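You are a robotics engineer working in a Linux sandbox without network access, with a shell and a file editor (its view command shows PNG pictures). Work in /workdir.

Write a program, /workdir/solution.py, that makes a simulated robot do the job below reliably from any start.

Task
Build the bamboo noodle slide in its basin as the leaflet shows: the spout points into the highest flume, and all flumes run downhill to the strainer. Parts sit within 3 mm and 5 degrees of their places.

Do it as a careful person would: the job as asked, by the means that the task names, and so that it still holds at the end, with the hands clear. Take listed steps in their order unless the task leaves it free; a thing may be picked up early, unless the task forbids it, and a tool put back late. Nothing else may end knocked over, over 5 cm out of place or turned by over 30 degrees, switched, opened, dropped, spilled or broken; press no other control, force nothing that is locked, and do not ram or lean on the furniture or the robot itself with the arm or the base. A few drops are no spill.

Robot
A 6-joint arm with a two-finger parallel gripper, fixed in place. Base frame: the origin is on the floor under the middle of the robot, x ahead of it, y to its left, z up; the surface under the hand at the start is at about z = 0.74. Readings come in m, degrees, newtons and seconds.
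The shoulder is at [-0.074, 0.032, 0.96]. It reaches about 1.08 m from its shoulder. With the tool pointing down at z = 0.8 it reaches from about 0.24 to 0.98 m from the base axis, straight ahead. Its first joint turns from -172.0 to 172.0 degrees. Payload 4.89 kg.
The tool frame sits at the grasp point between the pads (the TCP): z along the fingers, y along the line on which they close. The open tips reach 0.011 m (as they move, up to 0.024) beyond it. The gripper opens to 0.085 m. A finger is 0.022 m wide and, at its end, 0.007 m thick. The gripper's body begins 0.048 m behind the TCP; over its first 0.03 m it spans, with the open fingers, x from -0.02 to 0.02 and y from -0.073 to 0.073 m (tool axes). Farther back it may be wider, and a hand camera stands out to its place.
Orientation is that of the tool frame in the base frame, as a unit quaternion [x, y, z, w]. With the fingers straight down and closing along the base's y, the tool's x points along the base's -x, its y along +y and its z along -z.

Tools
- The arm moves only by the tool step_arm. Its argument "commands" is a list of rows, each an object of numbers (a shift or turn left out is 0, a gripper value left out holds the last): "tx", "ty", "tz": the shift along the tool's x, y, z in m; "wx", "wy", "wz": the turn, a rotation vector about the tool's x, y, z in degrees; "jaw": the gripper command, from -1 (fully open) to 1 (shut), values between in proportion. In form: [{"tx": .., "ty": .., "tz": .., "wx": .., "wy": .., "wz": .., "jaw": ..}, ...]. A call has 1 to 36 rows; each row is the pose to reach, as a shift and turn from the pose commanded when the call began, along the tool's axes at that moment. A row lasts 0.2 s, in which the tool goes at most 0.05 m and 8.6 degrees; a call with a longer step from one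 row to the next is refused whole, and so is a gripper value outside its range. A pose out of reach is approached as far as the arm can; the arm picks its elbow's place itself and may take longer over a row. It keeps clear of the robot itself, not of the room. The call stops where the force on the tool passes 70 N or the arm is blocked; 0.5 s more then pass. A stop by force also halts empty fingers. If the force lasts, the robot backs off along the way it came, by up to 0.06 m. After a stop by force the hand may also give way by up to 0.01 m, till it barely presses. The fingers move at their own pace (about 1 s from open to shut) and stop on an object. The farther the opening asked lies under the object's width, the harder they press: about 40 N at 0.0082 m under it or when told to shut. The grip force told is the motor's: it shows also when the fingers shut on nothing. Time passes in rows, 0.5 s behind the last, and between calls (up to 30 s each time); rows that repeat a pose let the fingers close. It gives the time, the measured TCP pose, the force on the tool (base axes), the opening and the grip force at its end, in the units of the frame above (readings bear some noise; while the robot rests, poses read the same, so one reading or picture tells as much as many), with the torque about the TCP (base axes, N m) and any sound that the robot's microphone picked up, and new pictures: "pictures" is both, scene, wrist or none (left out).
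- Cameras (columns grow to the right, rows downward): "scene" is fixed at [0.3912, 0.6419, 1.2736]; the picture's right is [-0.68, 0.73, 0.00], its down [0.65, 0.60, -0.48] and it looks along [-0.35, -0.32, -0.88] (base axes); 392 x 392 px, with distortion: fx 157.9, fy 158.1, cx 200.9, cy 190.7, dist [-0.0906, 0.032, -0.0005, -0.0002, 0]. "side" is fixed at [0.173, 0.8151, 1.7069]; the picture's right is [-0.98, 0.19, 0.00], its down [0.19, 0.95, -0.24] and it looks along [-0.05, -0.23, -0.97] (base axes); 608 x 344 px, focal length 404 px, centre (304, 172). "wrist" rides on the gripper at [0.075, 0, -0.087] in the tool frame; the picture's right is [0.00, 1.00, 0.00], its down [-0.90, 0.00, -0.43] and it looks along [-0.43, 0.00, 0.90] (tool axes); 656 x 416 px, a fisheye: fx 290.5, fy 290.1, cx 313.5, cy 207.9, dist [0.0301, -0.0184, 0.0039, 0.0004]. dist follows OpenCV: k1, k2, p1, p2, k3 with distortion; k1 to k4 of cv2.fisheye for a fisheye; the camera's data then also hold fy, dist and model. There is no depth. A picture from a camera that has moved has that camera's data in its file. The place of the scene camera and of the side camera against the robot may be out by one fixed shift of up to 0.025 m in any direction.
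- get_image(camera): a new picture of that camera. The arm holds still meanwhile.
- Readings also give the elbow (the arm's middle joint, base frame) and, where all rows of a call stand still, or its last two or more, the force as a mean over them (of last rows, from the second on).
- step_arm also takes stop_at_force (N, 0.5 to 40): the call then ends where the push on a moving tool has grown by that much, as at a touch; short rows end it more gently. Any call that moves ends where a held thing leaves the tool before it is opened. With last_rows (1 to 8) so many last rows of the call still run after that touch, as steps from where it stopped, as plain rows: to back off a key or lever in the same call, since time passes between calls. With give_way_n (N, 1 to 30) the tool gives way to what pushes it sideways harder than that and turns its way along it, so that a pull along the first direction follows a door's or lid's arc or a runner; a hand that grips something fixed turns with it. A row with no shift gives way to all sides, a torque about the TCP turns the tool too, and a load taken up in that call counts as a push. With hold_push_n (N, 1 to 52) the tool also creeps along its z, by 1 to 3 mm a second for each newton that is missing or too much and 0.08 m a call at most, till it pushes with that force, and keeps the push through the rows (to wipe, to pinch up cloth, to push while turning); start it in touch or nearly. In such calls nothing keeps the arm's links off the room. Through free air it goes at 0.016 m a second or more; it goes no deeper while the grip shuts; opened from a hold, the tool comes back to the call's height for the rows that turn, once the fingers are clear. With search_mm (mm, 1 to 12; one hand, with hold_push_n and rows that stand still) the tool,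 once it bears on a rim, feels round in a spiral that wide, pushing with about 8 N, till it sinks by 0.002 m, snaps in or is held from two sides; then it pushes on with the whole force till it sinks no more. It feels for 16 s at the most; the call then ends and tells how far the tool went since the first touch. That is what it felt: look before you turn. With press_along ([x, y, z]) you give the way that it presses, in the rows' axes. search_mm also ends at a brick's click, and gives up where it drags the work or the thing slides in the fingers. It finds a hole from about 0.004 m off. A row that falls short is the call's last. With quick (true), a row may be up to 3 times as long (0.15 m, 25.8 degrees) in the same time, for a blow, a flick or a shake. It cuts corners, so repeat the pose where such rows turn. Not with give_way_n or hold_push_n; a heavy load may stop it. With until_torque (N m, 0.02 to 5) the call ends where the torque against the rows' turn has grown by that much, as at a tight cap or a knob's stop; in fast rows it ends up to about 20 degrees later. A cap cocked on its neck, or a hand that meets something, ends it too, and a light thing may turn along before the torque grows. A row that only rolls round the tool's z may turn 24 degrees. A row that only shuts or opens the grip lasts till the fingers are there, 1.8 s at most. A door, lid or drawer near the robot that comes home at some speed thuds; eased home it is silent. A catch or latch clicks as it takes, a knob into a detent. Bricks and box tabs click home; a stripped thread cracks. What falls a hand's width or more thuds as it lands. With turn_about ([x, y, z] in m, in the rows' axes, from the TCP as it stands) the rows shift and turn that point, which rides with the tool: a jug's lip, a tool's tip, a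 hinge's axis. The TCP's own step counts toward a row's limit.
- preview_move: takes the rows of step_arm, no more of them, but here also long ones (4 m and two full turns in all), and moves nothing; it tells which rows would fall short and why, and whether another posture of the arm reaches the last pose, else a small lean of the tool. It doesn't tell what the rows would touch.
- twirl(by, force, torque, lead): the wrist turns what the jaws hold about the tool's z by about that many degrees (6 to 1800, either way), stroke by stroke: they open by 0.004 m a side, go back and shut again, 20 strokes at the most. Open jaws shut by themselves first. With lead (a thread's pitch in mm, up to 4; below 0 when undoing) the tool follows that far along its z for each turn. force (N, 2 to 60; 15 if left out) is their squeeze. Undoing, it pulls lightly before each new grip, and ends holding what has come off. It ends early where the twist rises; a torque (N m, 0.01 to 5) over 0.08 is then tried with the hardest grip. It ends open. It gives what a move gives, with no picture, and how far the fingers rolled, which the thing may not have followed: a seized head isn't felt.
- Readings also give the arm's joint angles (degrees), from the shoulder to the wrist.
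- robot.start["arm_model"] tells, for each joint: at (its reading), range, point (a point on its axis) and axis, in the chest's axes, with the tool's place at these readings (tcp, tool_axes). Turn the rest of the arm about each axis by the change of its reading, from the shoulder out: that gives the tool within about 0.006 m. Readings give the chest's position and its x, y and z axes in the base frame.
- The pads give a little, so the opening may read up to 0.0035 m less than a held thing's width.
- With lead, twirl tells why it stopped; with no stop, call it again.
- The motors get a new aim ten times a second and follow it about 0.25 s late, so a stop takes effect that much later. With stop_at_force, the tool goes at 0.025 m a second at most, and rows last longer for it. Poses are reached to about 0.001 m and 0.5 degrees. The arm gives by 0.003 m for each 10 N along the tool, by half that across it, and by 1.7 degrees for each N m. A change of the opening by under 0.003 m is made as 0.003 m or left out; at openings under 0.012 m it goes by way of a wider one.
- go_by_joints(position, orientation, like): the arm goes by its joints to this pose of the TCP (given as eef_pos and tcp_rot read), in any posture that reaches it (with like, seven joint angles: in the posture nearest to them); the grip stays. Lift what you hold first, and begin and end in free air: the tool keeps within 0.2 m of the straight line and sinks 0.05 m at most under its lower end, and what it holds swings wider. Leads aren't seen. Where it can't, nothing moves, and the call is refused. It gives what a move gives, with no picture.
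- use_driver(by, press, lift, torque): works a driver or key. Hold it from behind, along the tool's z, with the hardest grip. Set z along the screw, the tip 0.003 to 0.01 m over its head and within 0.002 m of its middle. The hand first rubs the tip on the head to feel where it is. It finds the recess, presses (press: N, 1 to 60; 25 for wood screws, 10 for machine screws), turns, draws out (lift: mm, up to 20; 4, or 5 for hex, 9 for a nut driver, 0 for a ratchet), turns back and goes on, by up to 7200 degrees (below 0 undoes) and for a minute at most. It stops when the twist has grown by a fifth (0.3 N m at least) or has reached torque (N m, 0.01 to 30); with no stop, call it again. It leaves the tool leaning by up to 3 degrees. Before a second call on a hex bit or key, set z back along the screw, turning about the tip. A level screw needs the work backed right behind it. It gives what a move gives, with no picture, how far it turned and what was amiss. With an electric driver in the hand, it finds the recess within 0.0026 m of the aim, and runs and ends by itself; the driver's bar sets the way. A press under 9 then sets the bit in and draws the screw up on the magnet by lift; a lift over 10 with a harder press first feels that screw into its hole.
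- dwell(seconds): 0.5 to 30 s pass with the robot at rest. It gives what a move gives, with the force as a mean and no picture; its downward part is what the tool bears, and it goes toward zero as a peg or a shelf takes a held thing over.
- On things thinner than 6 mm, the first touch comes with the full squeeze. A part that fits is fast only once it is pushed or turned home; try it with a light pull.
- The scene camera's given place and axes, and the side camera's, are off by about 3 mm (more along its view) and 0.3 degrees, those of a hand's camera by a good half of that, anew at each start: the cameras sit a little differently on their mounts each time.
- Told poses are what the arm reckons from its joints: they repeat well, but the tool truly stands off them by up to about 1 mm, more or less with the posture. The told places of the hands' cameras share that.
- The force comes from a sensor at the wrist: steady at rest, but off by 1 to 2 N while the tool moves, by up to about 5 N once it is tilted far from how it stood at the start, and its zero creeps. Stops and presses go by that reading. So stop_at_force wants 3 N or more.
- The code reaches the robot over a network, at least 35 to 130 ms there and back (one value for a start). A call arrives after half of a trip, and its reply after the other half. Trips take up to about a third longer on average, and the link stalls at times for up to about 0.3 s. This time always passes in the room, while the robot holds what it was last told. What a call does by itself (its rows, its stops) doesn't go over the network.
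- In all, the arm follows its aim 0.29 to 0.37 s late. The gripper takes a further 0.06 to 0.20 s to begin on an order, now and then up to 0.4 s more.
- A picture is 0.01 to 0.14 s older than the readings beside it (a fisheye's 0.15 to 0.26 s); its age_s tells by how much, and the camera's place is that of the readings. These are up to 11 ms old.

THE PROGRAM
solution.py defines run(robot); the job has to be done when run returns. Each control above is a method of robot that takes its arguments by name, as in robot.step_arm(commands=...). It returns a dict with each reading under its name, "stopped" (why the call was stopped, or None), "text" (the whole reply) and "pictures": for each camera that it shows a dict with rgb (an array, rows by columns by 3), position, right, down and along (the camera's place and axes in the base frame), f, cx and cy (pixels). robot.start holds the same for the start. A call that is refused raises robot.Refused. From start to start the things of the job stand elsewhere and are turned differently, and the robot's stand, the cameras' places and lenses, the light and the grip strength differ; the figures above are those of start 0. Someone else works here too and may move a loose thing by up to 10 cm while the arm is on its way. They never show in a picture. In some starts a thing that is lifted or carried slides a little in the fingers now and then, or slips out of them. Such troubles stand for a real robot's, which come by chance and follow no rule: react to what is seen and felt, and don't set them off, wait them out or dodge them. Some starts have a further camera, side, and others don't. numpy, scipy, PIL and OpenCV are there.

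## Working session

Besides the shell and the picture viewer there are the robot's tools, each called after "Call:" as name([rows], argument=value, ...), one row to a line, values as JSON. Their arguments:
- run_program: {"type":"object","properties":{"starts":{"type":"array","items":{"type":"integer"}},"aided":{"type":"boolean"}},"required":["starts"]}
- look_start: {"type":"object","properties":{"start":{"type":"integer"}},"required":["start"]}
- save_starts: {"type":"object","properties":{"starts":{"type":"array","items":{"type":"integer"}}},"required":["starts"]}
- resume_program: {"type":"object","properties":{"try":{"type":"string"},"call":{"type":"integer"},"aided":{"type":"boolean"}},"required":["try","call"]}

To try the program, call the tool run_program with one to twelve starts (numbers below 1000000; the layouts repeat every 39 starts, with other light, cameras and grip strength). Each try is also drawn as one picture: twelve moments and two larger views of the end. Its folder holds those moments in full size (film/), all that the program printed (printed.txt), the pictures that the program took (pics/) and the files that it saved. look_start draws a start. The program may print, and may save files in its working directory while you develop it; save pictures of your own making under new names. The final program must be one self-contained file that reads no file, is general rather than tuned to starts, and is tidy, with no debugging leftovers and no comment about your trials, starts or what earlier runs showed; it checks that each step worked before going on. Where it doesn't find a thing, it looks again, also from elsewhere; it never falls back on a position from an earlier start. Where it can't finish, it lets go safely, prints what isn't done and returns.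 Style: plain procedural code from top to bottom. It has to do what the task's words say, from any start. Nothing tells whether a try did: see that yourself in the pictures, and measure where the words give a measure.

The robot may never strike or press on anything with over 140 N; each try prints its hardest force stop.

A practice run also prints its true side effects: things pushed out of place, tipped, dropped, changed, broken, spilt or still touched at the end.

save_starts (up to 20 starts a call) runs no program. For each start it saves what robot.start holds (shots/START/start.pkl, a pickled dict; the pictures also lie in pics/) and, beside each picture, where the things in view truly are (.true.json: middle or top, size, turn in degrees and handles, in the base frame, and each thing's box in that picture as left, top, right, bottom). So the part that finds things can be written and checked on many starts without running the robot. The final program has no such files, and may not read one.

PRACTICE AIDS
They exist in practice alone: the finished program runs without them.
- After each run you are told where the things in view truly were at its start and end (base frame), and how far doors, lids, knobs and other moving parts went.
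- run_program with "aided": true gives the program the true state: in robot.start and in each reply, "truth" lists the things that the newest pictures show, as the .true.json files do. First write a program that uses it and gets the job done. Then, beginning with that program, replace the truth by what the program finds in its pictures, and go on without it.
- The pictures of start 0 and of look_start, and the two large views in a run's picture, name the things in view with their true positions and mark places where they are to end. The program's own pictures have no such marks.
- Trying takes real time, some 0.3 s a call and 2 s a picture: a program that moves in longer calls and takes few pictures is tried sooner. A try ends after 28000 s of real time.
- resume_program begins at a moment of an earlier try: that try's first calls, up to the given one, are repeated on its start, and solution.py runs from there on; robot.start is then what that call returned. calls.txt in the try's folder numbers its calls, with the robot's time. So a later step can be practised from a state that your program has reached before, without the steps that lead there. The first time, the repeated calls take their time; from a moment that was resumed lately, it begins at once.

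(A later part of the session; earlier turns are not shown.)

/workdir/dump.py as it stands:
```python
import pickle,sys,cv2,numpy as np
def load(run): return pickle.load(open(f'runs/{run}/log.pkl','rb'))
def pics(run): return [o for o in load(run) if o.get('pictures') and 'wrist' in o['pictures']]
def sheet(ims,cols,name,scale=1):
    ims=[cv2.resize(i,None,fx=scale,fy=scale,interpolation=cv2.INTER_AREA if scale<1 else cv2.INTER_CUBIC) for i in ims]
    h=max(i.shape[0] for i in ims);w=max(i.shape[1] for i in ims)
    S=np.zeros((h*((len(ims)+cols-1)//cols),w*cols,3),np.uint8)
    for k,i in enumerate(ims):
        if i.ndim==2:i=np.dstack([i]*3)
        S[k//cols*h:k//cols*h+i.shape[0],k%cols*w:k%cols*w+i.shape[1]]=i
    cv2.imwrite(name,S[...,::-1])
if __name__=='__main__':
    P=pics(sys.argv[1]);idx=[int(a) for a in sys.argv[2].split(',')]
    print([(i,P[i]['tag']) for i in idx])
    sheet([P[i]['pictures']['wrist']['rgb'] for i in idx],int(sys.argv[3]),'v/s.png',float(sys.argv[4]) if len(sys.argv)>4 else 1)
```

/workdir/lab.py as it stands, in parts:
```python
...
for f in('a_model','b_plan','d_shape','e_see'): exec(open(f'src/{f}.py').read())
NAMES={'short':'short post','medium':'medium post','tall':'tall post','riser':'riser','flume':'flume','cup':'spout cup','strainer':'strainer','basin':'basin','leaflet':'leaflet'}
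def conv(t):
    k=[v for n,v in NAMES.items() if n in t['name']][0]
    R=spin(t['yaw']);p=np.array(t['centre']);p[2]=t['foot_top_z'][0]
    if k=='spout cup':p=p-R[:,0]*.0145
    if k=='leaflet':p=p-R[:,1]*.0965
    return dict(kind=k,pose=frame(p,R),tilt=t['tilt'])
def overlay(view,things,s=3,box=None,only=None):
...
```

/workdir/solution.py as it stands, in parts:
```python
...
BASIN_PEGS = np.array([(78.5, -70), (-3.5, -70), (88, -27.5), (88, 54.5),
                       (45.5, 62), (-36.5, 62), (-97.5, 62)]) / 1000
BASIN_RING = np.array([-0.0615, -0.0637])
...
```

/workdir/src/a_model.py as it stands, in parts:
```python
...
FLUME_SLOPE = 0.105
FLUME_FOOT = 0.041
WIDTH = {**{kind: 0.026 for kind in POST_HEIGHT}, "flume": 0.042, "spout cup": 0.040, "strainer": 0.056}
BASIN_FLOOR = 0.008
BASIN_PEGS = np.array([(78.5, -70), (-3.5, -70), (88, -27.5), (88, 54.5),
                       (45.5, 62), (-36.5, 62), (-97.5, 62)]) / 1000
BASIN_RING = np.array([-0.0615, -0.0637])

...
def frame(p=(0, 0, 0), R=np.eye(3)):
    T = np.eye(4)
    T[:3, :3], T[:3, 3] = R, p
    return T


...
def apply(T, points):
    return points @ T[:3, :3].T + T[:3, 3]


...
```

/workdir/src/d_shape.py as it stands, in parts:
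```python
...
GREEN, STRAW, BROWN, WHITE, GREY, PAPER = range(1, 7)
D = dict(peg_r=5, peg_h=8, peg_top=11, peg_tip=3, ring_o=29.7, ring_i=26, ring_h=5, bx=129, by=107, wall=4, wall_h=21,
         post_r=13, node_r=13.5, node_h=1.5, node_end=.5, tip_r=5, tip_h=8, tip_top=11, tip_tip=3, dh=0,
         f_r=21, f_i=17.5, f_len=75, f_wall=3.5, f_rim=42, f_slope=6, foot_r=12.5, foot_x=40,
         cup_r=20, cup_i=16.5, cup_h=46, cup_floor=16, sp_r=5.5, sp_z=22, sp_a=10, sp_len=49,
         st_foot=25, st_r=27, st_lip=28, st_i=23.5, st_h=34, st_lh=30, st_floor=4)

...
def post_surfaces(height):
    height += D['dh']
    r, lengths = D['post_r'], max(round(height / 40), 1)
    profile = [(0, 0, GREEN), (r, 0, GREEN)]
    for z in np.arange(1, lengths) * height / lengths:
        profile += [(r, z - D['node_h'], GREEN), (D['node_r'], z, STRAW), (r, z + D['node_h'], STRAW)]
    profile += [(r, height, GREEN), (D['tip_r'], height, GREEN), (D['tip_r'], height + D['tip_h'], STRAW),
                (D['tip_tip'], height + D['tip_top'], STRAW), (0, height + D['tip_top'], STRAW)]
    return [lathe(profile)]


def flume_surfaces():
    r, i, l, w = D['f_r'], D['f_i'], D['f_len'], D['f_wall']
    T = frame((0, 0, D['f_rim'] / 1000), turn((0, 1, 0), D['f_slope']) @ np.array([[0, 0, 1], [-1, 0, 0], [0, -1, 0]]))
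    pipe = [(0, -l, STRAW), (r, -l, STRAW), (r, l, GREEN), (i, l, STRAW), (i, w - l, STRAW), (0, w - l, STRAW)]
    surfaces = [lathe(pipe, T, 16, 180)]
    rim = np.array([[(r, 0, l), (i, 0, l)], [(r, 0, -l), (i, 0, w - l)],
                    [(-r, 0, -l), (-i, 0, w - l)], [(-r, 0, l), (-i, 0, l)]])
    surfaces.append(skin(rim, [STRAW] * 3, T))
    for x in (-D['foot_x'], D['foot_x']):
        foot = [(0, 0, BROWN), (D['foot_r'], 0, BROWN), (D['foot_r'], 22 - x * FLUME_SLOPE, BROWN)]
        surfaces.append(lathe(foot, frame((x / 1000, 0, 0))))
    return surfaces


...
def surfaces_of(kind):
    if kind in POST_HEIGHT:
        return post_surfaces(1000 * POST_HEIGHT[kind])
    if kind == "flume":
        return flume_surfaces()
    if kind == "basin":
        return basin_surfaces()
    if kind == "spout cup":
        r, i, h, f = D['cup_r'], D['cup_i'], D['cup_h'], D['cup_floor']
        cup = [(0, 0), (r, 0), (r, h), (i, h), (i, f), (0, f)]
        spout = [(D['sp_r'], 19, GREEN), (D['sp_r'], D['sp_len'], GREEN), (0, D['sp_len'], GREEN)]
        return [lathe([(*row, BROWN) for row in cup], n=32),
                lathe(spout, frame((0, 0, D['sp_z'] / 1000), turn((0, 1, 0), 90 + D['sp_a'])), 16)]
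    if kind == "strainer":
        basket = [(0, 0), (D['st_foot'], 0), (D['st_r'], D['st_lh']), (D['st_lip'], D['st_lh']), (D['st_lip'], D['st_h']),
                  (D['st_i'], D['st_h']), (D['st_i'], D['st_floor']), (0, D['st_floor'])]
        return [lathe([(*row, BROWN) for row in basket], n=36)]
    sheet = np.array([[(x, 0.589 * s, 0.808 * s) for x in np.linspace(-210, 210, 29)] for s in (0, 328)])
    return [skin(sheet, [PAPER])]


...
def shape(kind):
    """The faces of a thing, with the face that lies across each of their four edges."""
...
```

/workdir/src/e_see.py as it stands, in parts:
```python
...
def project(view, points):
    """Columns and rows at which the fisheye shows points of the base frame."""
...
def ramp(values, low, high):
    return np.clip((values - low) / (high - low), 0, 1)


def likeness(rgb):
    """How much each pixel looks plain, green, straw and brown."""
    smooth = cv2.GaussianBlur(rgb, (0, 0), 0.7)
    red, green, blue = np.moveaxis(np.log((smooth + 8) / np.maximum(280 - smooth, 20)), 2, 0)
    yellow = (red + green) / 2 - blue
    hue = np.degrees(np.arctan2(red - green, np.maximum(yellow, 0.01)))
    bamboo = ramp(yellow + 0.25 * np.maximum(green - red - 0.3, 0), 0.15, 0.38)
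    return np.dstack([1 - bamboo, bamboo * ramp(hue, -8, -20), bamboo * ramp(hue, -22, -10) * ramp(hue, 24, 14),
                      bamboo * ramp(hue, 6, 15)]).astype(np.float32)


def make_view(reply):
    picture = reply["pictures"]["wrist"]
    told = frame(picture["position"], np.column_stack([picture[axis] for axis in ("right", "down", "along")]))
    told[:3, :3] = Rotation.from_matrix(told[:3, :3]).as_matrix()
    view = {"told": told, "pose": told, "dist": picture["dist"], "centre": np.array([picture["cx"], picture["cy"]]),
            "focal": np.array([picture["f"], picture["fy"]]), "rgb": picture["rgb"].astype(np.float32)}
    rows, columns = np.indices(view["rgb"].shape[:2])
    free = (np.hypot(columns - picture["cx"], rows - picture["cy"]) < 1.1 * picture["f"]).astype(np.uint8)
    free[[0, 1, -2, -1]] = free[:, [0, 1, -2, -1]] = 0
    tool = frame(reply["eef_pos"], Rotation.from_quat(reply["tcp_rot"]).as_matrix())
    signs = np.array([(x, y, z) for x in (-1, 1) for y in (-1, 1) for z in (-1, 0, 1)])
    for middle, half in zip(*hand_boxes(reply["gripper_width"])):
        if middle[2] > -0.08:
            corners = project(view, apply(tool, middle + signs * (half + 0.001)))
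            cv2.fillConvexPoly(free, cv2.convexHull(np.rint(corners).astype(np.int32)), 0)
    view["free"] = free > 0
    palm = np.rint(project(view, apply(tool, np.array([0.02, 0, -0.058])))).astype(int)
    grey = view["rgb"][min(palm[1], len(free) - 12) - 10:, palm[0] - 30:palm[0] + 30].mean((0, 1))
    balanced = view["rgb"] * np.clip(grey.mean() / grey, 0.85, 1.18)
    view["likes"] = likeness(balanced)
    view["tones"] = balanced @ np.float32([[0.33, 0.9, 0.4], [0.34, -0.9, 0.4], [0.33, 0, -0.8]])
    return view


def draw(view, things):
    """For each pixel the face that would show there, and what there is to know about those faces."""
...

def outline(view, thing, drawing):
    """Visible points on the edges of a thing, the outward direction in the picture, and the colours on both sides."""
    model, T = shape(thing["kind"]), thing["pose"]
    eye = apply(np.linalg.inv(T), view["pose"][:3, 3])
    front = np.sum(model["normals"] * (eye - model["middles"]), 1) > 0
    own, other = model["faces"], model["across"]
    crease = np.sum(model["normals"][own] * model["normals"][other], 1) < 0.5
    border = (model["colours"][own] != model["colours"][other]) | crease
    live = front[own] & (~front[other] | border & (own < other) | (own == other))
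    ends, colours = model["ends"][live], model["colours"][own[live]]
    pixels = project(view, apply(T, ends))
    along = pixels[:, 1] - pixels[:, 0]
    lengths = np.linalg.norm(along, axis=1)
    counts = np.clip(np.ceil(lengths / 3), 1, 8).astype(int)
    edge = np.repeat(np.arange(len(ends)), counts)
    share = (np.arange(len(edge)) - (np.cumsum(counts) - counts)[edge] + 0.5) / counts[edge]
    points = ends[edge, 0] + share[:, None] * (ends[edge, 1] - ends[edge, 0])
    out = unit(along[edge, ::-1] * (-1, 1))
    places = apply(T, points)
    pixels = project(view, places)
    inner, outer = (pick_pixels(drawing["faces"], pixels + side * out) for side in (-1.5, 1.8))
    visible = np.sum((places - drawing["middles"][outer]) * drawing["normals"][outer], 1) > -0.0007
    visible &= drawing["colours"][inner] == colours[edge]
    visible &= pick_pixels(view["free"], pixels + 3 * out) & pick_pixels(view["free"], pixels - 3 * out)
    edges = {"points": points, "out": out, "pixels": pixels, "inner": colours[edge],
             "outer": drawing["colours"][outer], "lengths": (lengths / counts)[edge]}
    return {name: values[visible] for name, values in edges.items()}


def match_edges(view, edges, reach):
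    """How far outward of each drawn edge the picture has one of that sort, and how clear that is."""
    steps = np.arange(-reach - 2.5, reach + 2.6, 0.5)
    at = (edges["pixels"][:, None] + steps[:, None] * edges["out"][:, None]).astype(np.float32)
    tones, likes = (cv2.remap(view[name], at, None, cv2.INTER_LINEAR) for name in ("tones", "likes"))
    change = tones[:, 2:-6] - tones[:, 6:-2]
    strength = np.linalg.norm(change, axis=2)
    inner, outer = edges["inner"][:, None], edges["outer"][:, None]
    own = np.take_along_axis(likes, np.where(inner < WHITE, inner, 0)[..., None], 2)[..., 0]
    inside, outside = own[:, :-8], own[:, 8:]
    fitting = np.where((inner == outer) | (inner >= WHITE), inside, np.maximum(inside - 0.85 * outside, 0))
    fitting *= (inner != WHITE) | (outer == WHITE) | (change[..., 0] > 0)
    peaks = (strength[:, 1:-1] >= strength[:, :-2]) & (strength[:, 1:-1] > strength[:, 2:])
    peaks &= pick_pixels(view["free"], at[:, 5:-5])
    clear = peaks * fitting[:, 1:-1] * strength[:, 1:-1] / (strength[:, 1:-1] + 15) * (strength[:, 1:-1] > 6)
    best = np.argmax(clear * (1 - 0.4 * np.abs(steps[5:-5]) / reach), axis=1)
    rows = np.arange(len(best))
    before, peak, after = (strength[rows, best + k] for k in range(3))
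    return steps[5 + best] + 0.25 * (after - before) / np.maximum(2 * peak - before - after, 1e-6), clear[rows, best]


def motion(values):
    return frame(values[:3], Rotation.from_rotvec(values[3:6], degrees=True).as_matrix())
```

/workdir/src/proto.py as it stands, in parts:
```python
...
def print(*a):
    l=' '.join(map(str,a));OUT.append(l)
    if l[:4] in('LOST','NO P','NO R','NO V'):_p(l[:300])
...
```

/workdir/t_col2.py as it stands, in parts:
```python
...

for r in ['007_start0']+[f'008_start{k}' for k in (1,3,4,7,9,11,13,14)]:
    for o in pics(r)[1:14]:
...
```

View /workdir/v/s.png

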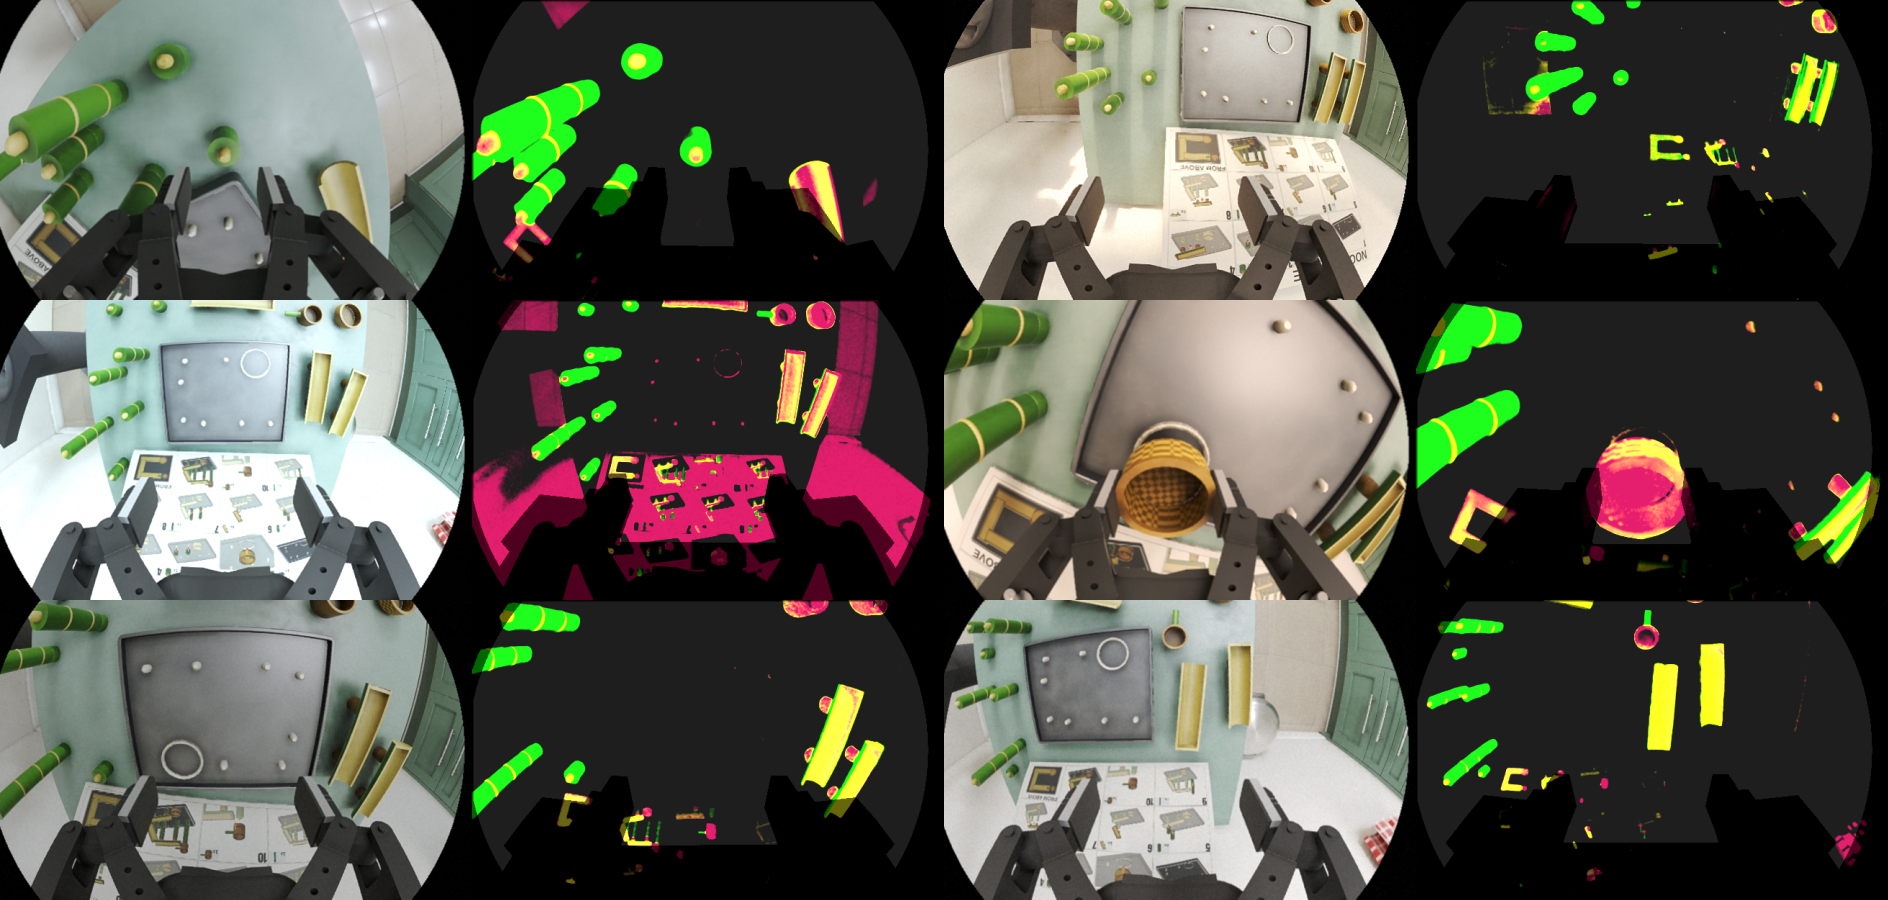

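```bash
cd /workdir; python - <<'E'
s=open('src/e_see.py').read()
s=s.replace('''    balanced = view["rgb"] * np.clip(grey.mean() / grey, 0.85, 1.18)
''','''    gains = np.clip(grey.mean() / grey, 0.85, 1.18)
    balanced = np.minimum(view["rgb"] * gains, 250 * gains.min())
''')
s=s.replace('''    return np.dstack([1 - bamboo, bamboo * ramp(hue, -8, -20), bamboo * ramp(hue, -22, -10) * ramp(hue, 24, 14),
                      bamboo * ramp(hue, 6, 15)]).astype(np.float32)''','''    warm = bamboo * ramp(hue, -22, -10)
    return np.dstack([1 - bamboo, bamboo * ramp(hue, -8, -20), warm * ramp(hue, 40, 16),
                      warm * ramp(hue, -8, 13)]).astype(np.float32)''')
open('src/e_see.py','w').write(s)
E
cat > t_ba.py <<'E'
from lab import *
import lab,copy
src=open('src/e_see.py').read();i=src.index('def outline');j=src.index('def match_edges')
exec(src[i:j].replace('edges = {"points"','edges = {"id":np.flatnonzero(live)[edge],"share":share,"points"'),lab.__dict__)
outline=lab.outline
KEYS={'basin':['peg_r','peg_h','peg_top','peg_tip','ring_o','ring_i','ring_h','bx','by','wall','wall_h']+[f'P{i}{j}' for i in range(8) for j in range(2)],
 'post':['post_r','node_r','node_h','tip_r','tip_h','tip_top','tip_tip','dh'],'flume':['f_r','f_i','f_len','f_wall','f_rim','f_slope','foot_r','foot_x'],
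 'spout cup':['cup_r','cup_i','cup_h','cup_floor','sp_r','sp_z','sp_a','sp_len'],'strainer':['st_foot','st_r','st_lip','st_i','st_h','st_lh','st_floor']}
ALL=[k for v in KEYS.values() for k in v]
def bump(k,d):
    if k[0]=='P':
        i,j=int(k[1]),int(k[2])
        if i<7: BASIN_PEGS[i,j]+=d/1000
        else: BASIN_RING[j]+=d/1000
    else: D[k]+=d
def show():
    print({k:round(float(v),2) for k,v in D.items()});print(np.round(BASIN_PEGS*1000,2).tolist(),np.round(BASIN_RING*1000,2))
def adjust(groups,reaches,free=ALL):
    for reach in reaches:
        shape.cache_clear();kinds={t['kind'] for g in groups for t in g['things'] if t['kind']!='leaflet'}
        base={k:shape(k)['ends'] for k in kinds};dE={}
        for k in kinds:
            for key in KEYS.get(k,KEYS['post']):
                if key not in free: continue
                for sg in (1e-3,-1e-3):
                    bump(key,sg);e=shape.__wrapped__(k)['ends'];bump(key,-sg)
                    if e.shape==base[k].shape: dE[k,key]=(e-base[k])/sg;break
        n=len(ALL)+sum(6+3*len(g['things']) for g in groups);H=np.zeros((n,n));b=np.zeros(n);off=len(ALL);res={}
        for g in groups:
            for v in g['views']:
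                v['pose']=v['told']@motion(g['mount']);dr=draw(v,g['things'])
                for ti,t in enumerate(g['things']):
                    if t['kind']=='leaflet':continue
                    e=outline(v,t,dr)
                    if len(e['out'])<5:continue
                    d,c=match_edges(v,e,reach);w=c*e['lengths']/3*np.maximum(1-(d/(reach+.3))**2,0)**2
                    P=apply(t['pose'],e['points']);J=[];idx=[]
                    f=lambda vv,Q:np.sum((project(vv,Q)-e['pixels'])*e['out'],1)
                    for key in KEYS.get(t['kind'],KEYS['post']):
                        if (t['kind'],key) in dE:
                            q=dE[t['kind'],key][e['id']];q=q[:,0]+e['share'][:,None]*(q[:,1]-q[:,0])
                            J.append(f(v,apply(t['pose'],e['points']+q*.01))/.01);idx.append(ALL.index(key))
                    for a in range(6):
                        m=np.zeros(6);m[a]=1e-5 if a<3 else .01
                        J.append(f({**v,'pose':v['pose']@motion(m)},P)/.01);idx.append(off+a)
                    for a,ax in enumerate((0,1,5)):
                        m=np.zeros(6);m[ax]=1e-5 if ax<3 else .01
                        J.append(f(v,apply(t['pose']@motion(m),e['points']))/.01);idx.append(off+6+3*ti+a)
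                    J=np.array(J).T;H[np.ix_(idx,idx)]+=J.T@(J*w[:,None]);b[idx]+=J.T@(w*d)
                    res.setdefault(t['kind'],[]).append((w@d**2,w.sum(),e['lengths'].sum()/3))
            off+=6+3*len(g['things'])
        lam=np.ones(n)*.3;lam[:len(ALL)]=5
        x=np.linalg.solve(H+np.diag(lam),b)
        for k,dx in zip(ALL,x):bump(k,dx)
        off=len(ALL)
        for g in groups:
            g['mount']=g['mount']+x[off:off+6]*[1e-3,1e-3,1e-3,1,1,1]
            for ti,t in enumerate(g['things']):
                q=x[off+6+3*ti:][:3];t['pose']=t['pose']@motion([q[0]/1000,q[1]/1000,0,0,0,q[2]])
            off+=6+3*len(g['things'])
        print(reach,{k[:5]:(round(float(np.sqrt(np.sum(r,0)[0]/np.sum(r,0)[1])),2),round(float(np.sum(r,0)[1]/np.sum(r,0)[2]),2)) for k,r in res.items()},flush=True)
    shape.cache_clear()
def group(s,O):
    from tab2 import things as truth
    T={}
    for o in O:
        for t in o['truth']: T.setdefault((t['name'],tuple(np.round(np.array(t['centre'][:2])*50))),t)
    T=[conv(t) for t in T.values()]
    return dict(s=s,views=[make_view(o) for o in O],things=T,mount=np.zeros(6),true=copy.deepcopy(T))
if __name__=='__main__':
    G=[group(0,pics('004_start0')[13:]+pics('007_start0')[:8])]+[group(s,pics(f'008_start{s}')[:8]) for s in (1,3,7,9,11,13,14)]
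    print([len(g['things']) for g in G])
    adjust(G,[6,4],free=[]);adjust(G,[4,3,2,2,1.5,1.5]);show()
    for g in G:
        d=np.array([(a['pose']-b['pose'])[:2,3] for a,b in zip(g['things'],g['true'])])*1000
        print(g['s'],np.round(g['mount']*[1e3,1e3,1e3,1,1,1],2),np.round(d.mean(0),2),np.round(d.std(0),2))
    pickle.dump(([dict(s=g['s'],things=g['things'],mount=g['mount']) for g in G],D,BASIN_PEGS,BASIN_RING),open('v/ba.pkl','wb'))
E
time python t_ba.py
```

```text
[14, 14, 14, 14, 14, 14, 14, 14]
6 {'basin': (1.85, 0.57), 'short': (1.68, 0.54), 'mediu': (1.61, 0.53), 'flume': (1.74, 0.49), 'tall ': (1.74, 0.52), 'riser': (1.73, 0.5), 'spout': (1.99, 0.46), 'strai': (1.88, 0.51)}
4 {'basin': (1.28, 0.54), 'short': (0.72, 0.63), 'mediu': (0.73, 0.61), 'flume': (1.05, 0.51), 'tall ': (0.88, 0.59), 'riser': (0.71, 0.58), 'spout': (1.19, 0.5), 'strai': (1.29, 0.48)}
4 {'basin': (1.21, 0.57), 'short': (0.57, 0.65), 'mediu': (0.59, 0.63), 'flume': (0.98, 0.53), 'tall ': (0.76, 0.61), 'riser': (0.64, 0.59), 'spout': (1.01, 0.55), 'strai': (1.24, 0.5)}
3 {'basin': (0.91, 0.57), 'short': (0.43, 0.65), 'mediu': (0.45, 0.61), 'flume': (0.74, 0.52), 'tall ': (0.59, 0.58), 'riser': (0.46, 0.57), 'spout': (0.7, 0.57), 'strai': (0.93, 0.49)}
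2 {'basin': (0.66, 0.54), 'short': (0.37, 0.63), 'mediu': (0.38, 0.59), 'flume': (0.52, 0.49), 'tall ': (0.47, 0.55), 'riser': (0.36, 0.55), 'spout': (0.49, 0.57), 'strai': (0.61, 0.48)}
2 {'basin': (0.58, 0.58), 'short': (0.36, 0.64), 'mediu': (0.37, 0.59), 'flume': (0.49, 0.5), 'tall ': (0.47, 0.55), 'riser': (0.33, 0.55), 'spout': (0.42, 0.59), 'strai': (0.51, 0.54)}
1.5 {'basin': (0.46, 0.57), 'short': (0.33, 0.62), 'mediu': (0.34, 0.57), 'flume': (0.4, 0.49), 'tall ': (0.41, 0.51), 'riser': (0.29, 0.53), 'spout': (0.37, 0.57), 'strai': (0.4, 0.54)}
1.5 {'basin': (0.45, 0.58), 'short': (0.32, 0.62), 'mediu': (0.34, 0.56), 'flume': (0.38, 0.5), 'tall ': (0.4, 0.51), 'riser': (0.28, 0.53), 'spout': (0.37, 0.57), 'strai': (0.38, 0.56)}
{'peg_r': 4.8, 'peg_h': 8.36, 'peg_top': 12.66, 'peg_tip': 3.27, 'ring_o': 29.11, 'ring_i': 25.74, 'ring_h': 5.66, 'bx': 128.29, 'by': 106.13, 'wall': 4.26, 'wall_h': 19.0, 'post_r': 12.69, 'node_r': 13.49, 'node_h': 3.05, 'node_end': 0.5, 'tip_r': 4.95, 'tip_h': 8.02, 'tip_top': 10.74, 'tip_tip': 3.06, 'dh': -0.59, 'f_r': 21.12, 'f_i': 17.29, 'f_len': 75.15, 'f_wall': 4.44, 'f_rim': 42.75, 'f_slope': 5.57, 'foot_r': 11.83, 'foot_x': 40.52, 'cup_r': 19.97, 'cup_i': 16.5, 'cup_h': 45.09, 'cup_floor': 17.59, 'sp_r': 5.3, 'sp_z': 26.75, 'sp_a': 10.08, 'sp_len': 49.04, 'st_foot': 25.9, 'st_r': 28.67, 'st_lip': 28.64, 'st_i': 23.82, 'st_h': 34.2, 'st_lh': 34.11, 'st_floor': 9.59}
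[[78.12, -68.11], [-1.97, -68.21], [88.06, -26.09], [87.94, 53.82], [45.94, 61.81], [-34.12, 61.82], [-95.11, 61.7]] [-58.93 -62.13]
0 [ 0.6   1.78  0.5  -0.15  0.13  0.03] [-0.73 -0.78] [1.03 0.39]
1 [ 0.77  1.66  0.18 -0.07 -0.06 -0.1 ] [-0.4   0.23] [0.4  0.39]
3 [ 1.32  0.5  -3.49 -0.13  0.05  0.11] [0.64 0.1 ] [0.41 0.49]
7 [-0.63 -1.71  0.13 -0.16  0.22  0.08] [0.68 0.62] [0.34 0.56]
9 [ 0.53  0.97  1.91 -0.08 -0.07 -0.04] [0.97 0.43] [0.45 0.51]
11 [ 0.51  1.52 -2.23 -0.07  0.08  0.18] [ 0.72 -0.36] [0.49 0.28]
13 [ 0.06  2.   -2.11 -0.25  0.06 -0.24] [-0.89 -0.82] [0.41 0.44]
14 [ 2.12  1.8  -2.39 -0.06  0.1   0.21] [-0.46 -0.72] [0.43 0.33]
real	0m24.823s
user	0m40.603s
sys	0m0.870s
```

```bash
cd /workdir; cat > t_zoom.py <<'E'
from lab import *
G,D2,PG,RG=pickle.load(open('v/ba.pkl','rb'));D.update(D2);BASIN_PEGS[:]=PG;BASIN_RING[:]=RG
g=G[0];O=pics('004_start0')[13:]+pics('007_start0')[:8]
def crop(i,kind,n=0,r=50,z=.02,s=4,off=(0,0)):
    v=make_view(O[i]);v['pose']=v['told']@motion(g['mount'])
    C=sorted([t for t in g['things'] if t['kind']==kind],key=lambda t:np.linalg.norm(t['pose'][:3,3]-v['pose'][:3,3]));t=C[n]
    c=np.rint(project(v,apply(t['pose'],np.array([*off,z])))).astype(int)
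    im=overlay(v,g['things'],s,(c[0]-r,c[1]-r,c[0]+r,c[1]+r))
    return im
sheet([crop(11,'spout cup'),crop(10,'spout cup'),crop(4,'spout cup'),crop(11,'strainer'),crop(19,'strainer'),crop(5,'strainer',r=66,s=3),
 crop(10,'flume',off=(-.05,0)),crop(10,'flume',off=(.05,0)),crop(3,'flume',off=(-.05,0)),crop(2,'basin',off=BASIN_PEGS[2]),crop(2,'basin',off=BASIN_RING,r=66,s=3),crop(7,'tall post',z=.07)],4,'v/s.png')
E
python t_zoom.py
```

```text
(no output)
```

View /workdir/v/s.png

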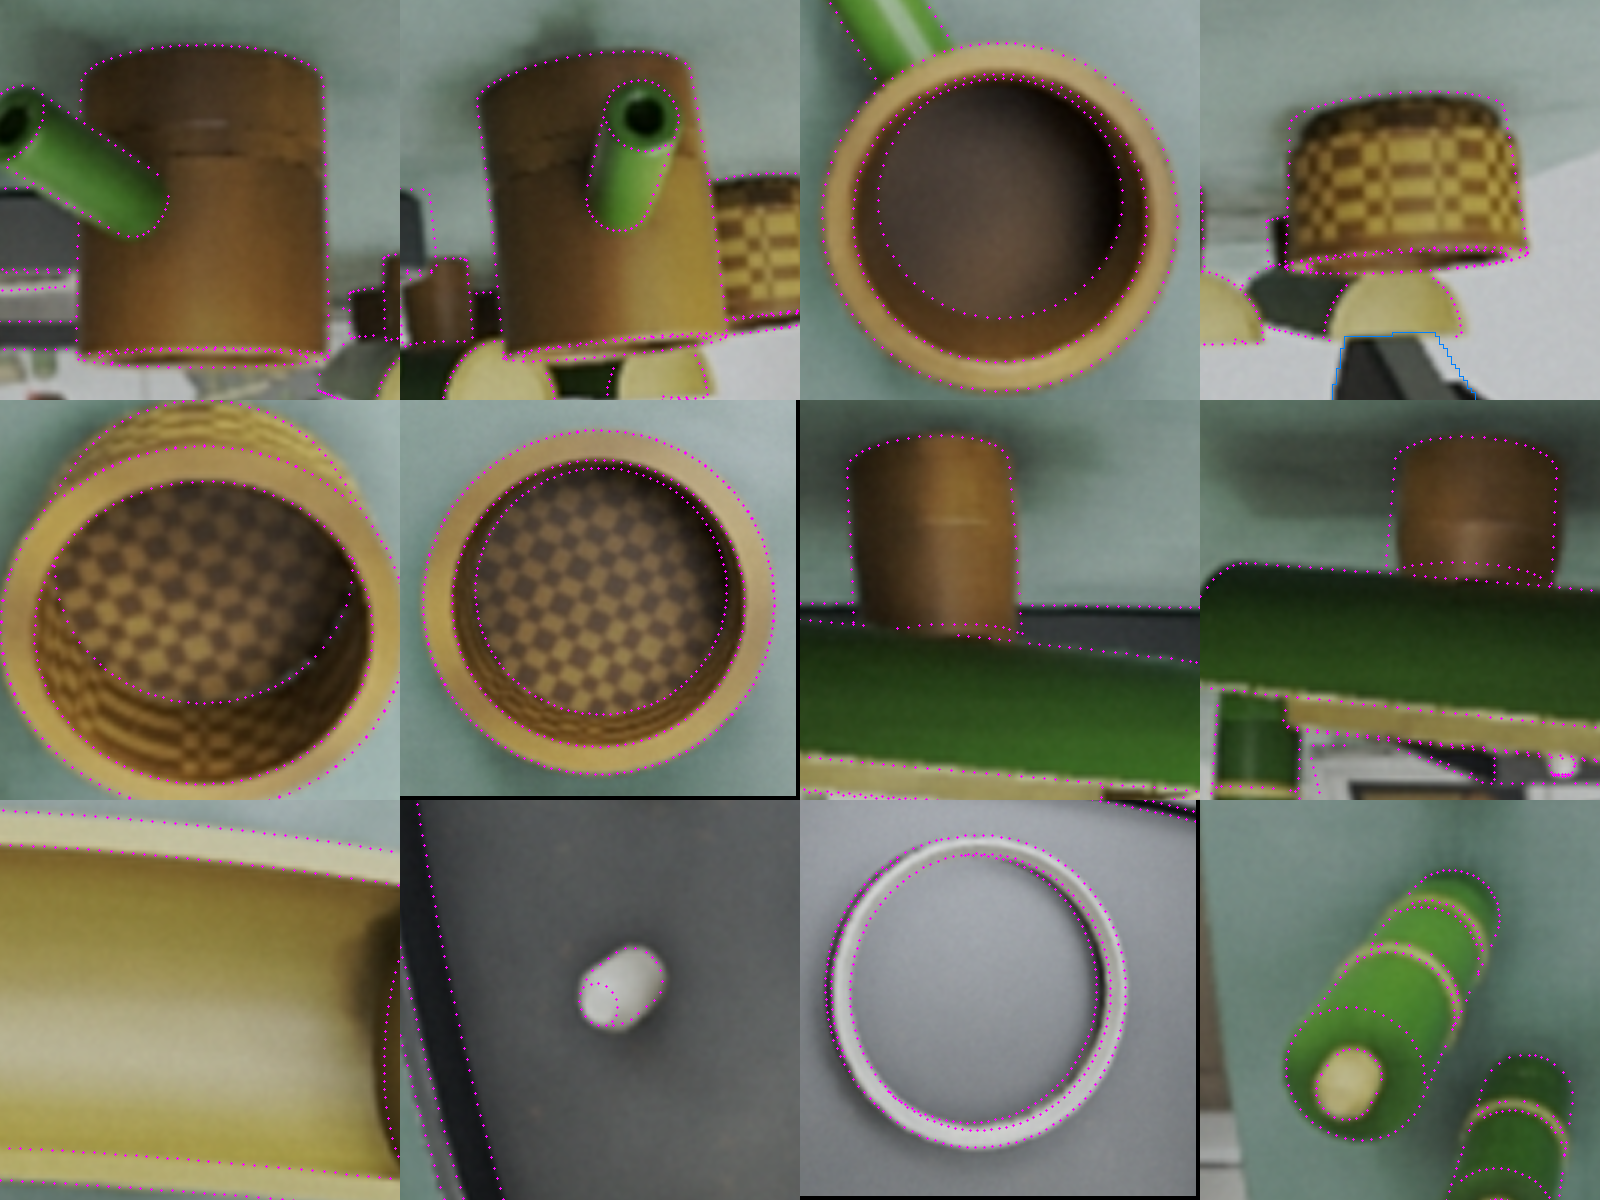

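```bash
cd /workdir; python - <<'E'
import pickle,re
G,D2,PG,RG=pickle.load(open('v/ba.pkl','rb'))
s=open('src/d_shape.py').read()
D2={k:round(float(v),1) for k,v in D2.items()};D2.update(node_r=13.7,node_h=1.5,st_foot=25.2,st_fh=5,st_r=27,st_lh=31,n0=0,n1=0,n2=0,n3=0,n4=0,n5=0,foot_x=40,foot_r=12.2,foot_t=10.5)
s=re.sub(r"D = dict\(.*?st_floor=4\)","D = "+repr(D2),s,flags=re.S)
s=s.replace('''    for z in np.arange(1, lengths) * height / lengths:
        profile += [(r, z - D['node_h'], GREEN), (D['node_r'], z, STRAW), (r, z + D['node_h'], STRAW)]''','''    for k,z in enumerate(np.arange(1, lengths) * height / lengths):
        z += D['n%d'%(k+[0,0,0,1,3][lengths])]
        profile += [(r, z - D['node_h'], GREEN), (D['node_r'], z - D['node_h']+.3, STRAW), (D['node_r'], z + D['node_h']-.3, STRAW), (r, z + D['node_h'], STRAW)]''')
s=s.replace("(D['st_foot'], 0), (D['st_r'], D['st_lh'])","(D['st_foot'], 0), (D['st_foot'], D['st_fh']), (D['st_r'], D['st_fh']), (D['st_r'], D['st_lh'])")
s=s.replace("(D['foot_r'], 22 - x * FLUME_SLOPE, BROWN)","(D['foot_r'], 12, BROWN), (D['foot_t'], 24 - x * FLUME_SLOPE, BROWN)")
open('src/d_shape.py','w').write(s)
s=open('src/a_model.py').read()
s=s.replace("FLUME_FOOT = 0.041","FLUME_FOOT = 0.040")
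s=s.replace('''BASIN_PEGS = np.array([(78.5, -70), (-3.5, -70), (88, -27.5), (88, 54.5),
                       (45.5, 62), (-36.5, 62), (-97.5, 62)]) / 1000
BASIN_RING = np.array([-0.0615, -0.0637])''','''BASIN_PEGS = np.array([(78, -68), (-2, -68), (88, -26), (88, 54), (46, 62), (-34, 62), (-95, 62)]) / 1000
BASIN_RING = np.array([-0.059, -0.062])''')
open('src/a_model.py','w').write(s)
s=open('t_ba.py').read()
s=s.replace("'dh']","'dh','n0','n1','n2','n3','n4','n5']").replace("'st_floor']","'st_floor','st_fh']").replace("'foot_x']","'foot_x','foot_t']").replace("[4,3,2,2,1.5,1.5]","[4,3,3,2,2,2,1.5,1.5]")
open('t_ba.py','w').write(s)
E
python t_ba.py | tail -11; python t_zoom.py
```

```text
1.5 {'basin': (0.44, 0.58), 'short': (0.32, 0.62), 'mediu': (0.33, 0.58), 'flume': (0.37, 0.51), 'tall ': (0.36, 0.56), 'riser': (0.31, 0.58), 'spout': (0.37, 0.57), 'strai': (0.37, 0.58)}
{'peg_r': 4.8, 'peg_h': 8.37, 'peg_top': 12.7, 'peg_tip': 3.27, 'ring_o': 29.12, 'ring_i': 25.64, 'ring_h': 5.67, 'bx': 128.08, 'by': 105.86, 'wall': 4.01, 'wall_h': 18.97, 'post_r': 12.7, 'node_r': 13.02, 'node_h': 2.06, 'node_end': 0.5, 'tip_r': 4.94, 'tip_h': 8.08, 'tip_top': 10.73, 'tip_tip': 3.1, 'dh': -0.59, 'f_r': 21.13, 'f_i': 17.29, 'f_len': 75.21, 'f_wall': 4.49, 'f_rim': 42.73, 'f_slope': 5.56, 'foot_r': 11.87, 'foot_x': 40.55, 'cup_r': 19.97, 'cup_i': 16.51, 'cup_h': 45.08, 'cup_floor': 17.58, 'sp_r': 5.3, 'sp_z': 26.89, 'sp_a': 10.22, 'sp_len': 49.05, 'st_foot': 23.35, 'st_r': 28.22, 'st_lip': 28.6, 'st_i': 23.82, 'st_h': 34.29, 'st_lh': 33.73, 'st_floor': 10.94, 'st_fh': 8.6, 'n0': -0.34, 'n1': -2.74, 'n2': 2.11, 'n3': -2.52, 'n4': -7.33, 'n5': -7.07, 'foot_t': 10.39}
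[[78.12, -68.01], [-1.95, -68.06], [88.07, -26.0], [87.96, 53.91], [45.96, 61.92], [-34.09, 61.93], [-95.06, 61.78]] [-58.89 -61.98]
0 [ 0.59  1.96  0.54 -0.12  0.13  0.03] [-0.69 -0.77] [1.08 0.38]
1 [ 0.72  1.7   0.2  -0.06 -0.06 -0.09] [-0.42  0.3 ] [0.41 0.45]
3 [ 1.34  0.44 -3.54 -0.13  0.05  0.1 ] [0.62 0.11] [0.41 0.47]
7 [-0.58 -1.66  0.12 -0.15  0.2   0.08] [0.65 0.66] [0.34 0.55]
9 [ 0.59  1.    1.89 -0.07 -0.08 -0.04] [0.94 0.46] [0.46 0.49]
11 [ 0.54  1.58 -2.25 -0.06  0.08  0.18] [ 0.71 -0.34] [0.51 0.27]
13 [ 0.1   2.05 -2.1  -0.24  0.05 -0.24] [-0.91 -0.81] [0.4 0.4]
14 [ 2.25  1.65 -2.35 -0.09  0.08  0.22] [-0.49 -0.68] [0.41 0.33]
```

```bash
cd /workdir; python - <<'E'
import pickle,re
G,D2,PG,RG=pickle.load(open('v/ba.pkl','rb'))
s=open('src/d_shape.py').read()
D2={k:round(float(v),1) for k,v in D2.items()};D2.update(n0=0,n1=0,n2=0,n3=0,n4=0,n5=0,f_x=0,foot_x=40,st_lh=31,st_r=27.8,foot_h=12)
s=re.sub(r"D = \{.*?\}","D = "+repr(D2),s,count=1,flags=re.S)
s=s.replace("enumerate(np.arange(1, lengths) * height / lengths)","enumerate(np.arange(35., height - 10, 42))")
s=s.replace("T = frame((0, 0, D['f_rim'] / 1000)","T = frame((D['f_x']/1000, 0, D['f_rim'] / 1000)").replace("(D['foot_r'], 12, BROWN)","(D['foot_r'], D['foot_h'], BROWN)")
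open('src/d_shape.py','w').write(s)
s=open('t_ba.py').read()
s=s.replace("'foot_t']","'foot_t','f_x','foot_h']").replace("pics(f'008_start{s}')[:8]","pics(f'008_start{s}')[:8]")
open('t_ba.py','w').write(s)
E
python t_ba.py | tail -11|head -3; python t_zoom.py
```

```text
1.5 {'basin': (0.44, 0.58), 'short': (0.32, 0.62), 'mediu': (0.33, 0.57), 'flume': (0.37, 0.51), 'tall ': (0.37, 0.55), 'riser': (0.32, 0.58), 'spout': (0.37, 0.57), 'strai': (0.36, 0.59)}
{'peg_r': 4.8, 'peg_h': 8.37, 'peg_top': 12.68, 'peg_tip': 3.27, 'ring_o': 29.12, 'ring_i': 25.65, 'ring_h': 5.66, 'bx': 128.03, 'by': 105.79, 'wall': 3.96, 'wall_h': 18.97, 'post_r': 12.71, 'node_r': 13.02, 'node_h': 2.09, 'node_end': 0.5, 'tip_r': 4.94, 'tip_h': 8.12, 'tip_top': 10.76, 'tip_tip': 3.04, 'dh': -0.58, 'f_r': 21.14, 'f_i': 17.3, 'f_len': 75.35, 'f_wall': 4.37, 'f_rim': 42.65, 'f_slope': 5.61, 'foot_r': 11.79, 'foot_x': 40.01, 'cup_r': 19.97, 'cup_i': 16.51, 'cup_h': 45.07, 'cup_floor': 17.56, 'sp_r': 5.3, 'sp_z': 26.86, 'sp_a': 10.2, 'sp_len': 49.04, 'st_foot': 22.92, 'st_r': 28.22, 'st_lip': 28.6, 'st_i': 23.82, 'st_h': 34.26, 'st_lh': 33.72, 'st_floor': 10.91, 'st_fh': 8.59, 'n0': -0.64, 'n1': -0.6, 'n2': -0.6, 'n3': -0.8, 'n4': -0.59, 'n5': -0.48, 'foot_t': 10.35, 'f_x': 1.07, 'foot_h': 11.85}
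[[78.12, -67.98], [-1.95, -68.03], [88.07, -25.98], [87.96, 53.93], [45.96, 61.93], [-34.08, 61.95], [-95.06, 61.79]] [-58.88 -61.96]
```

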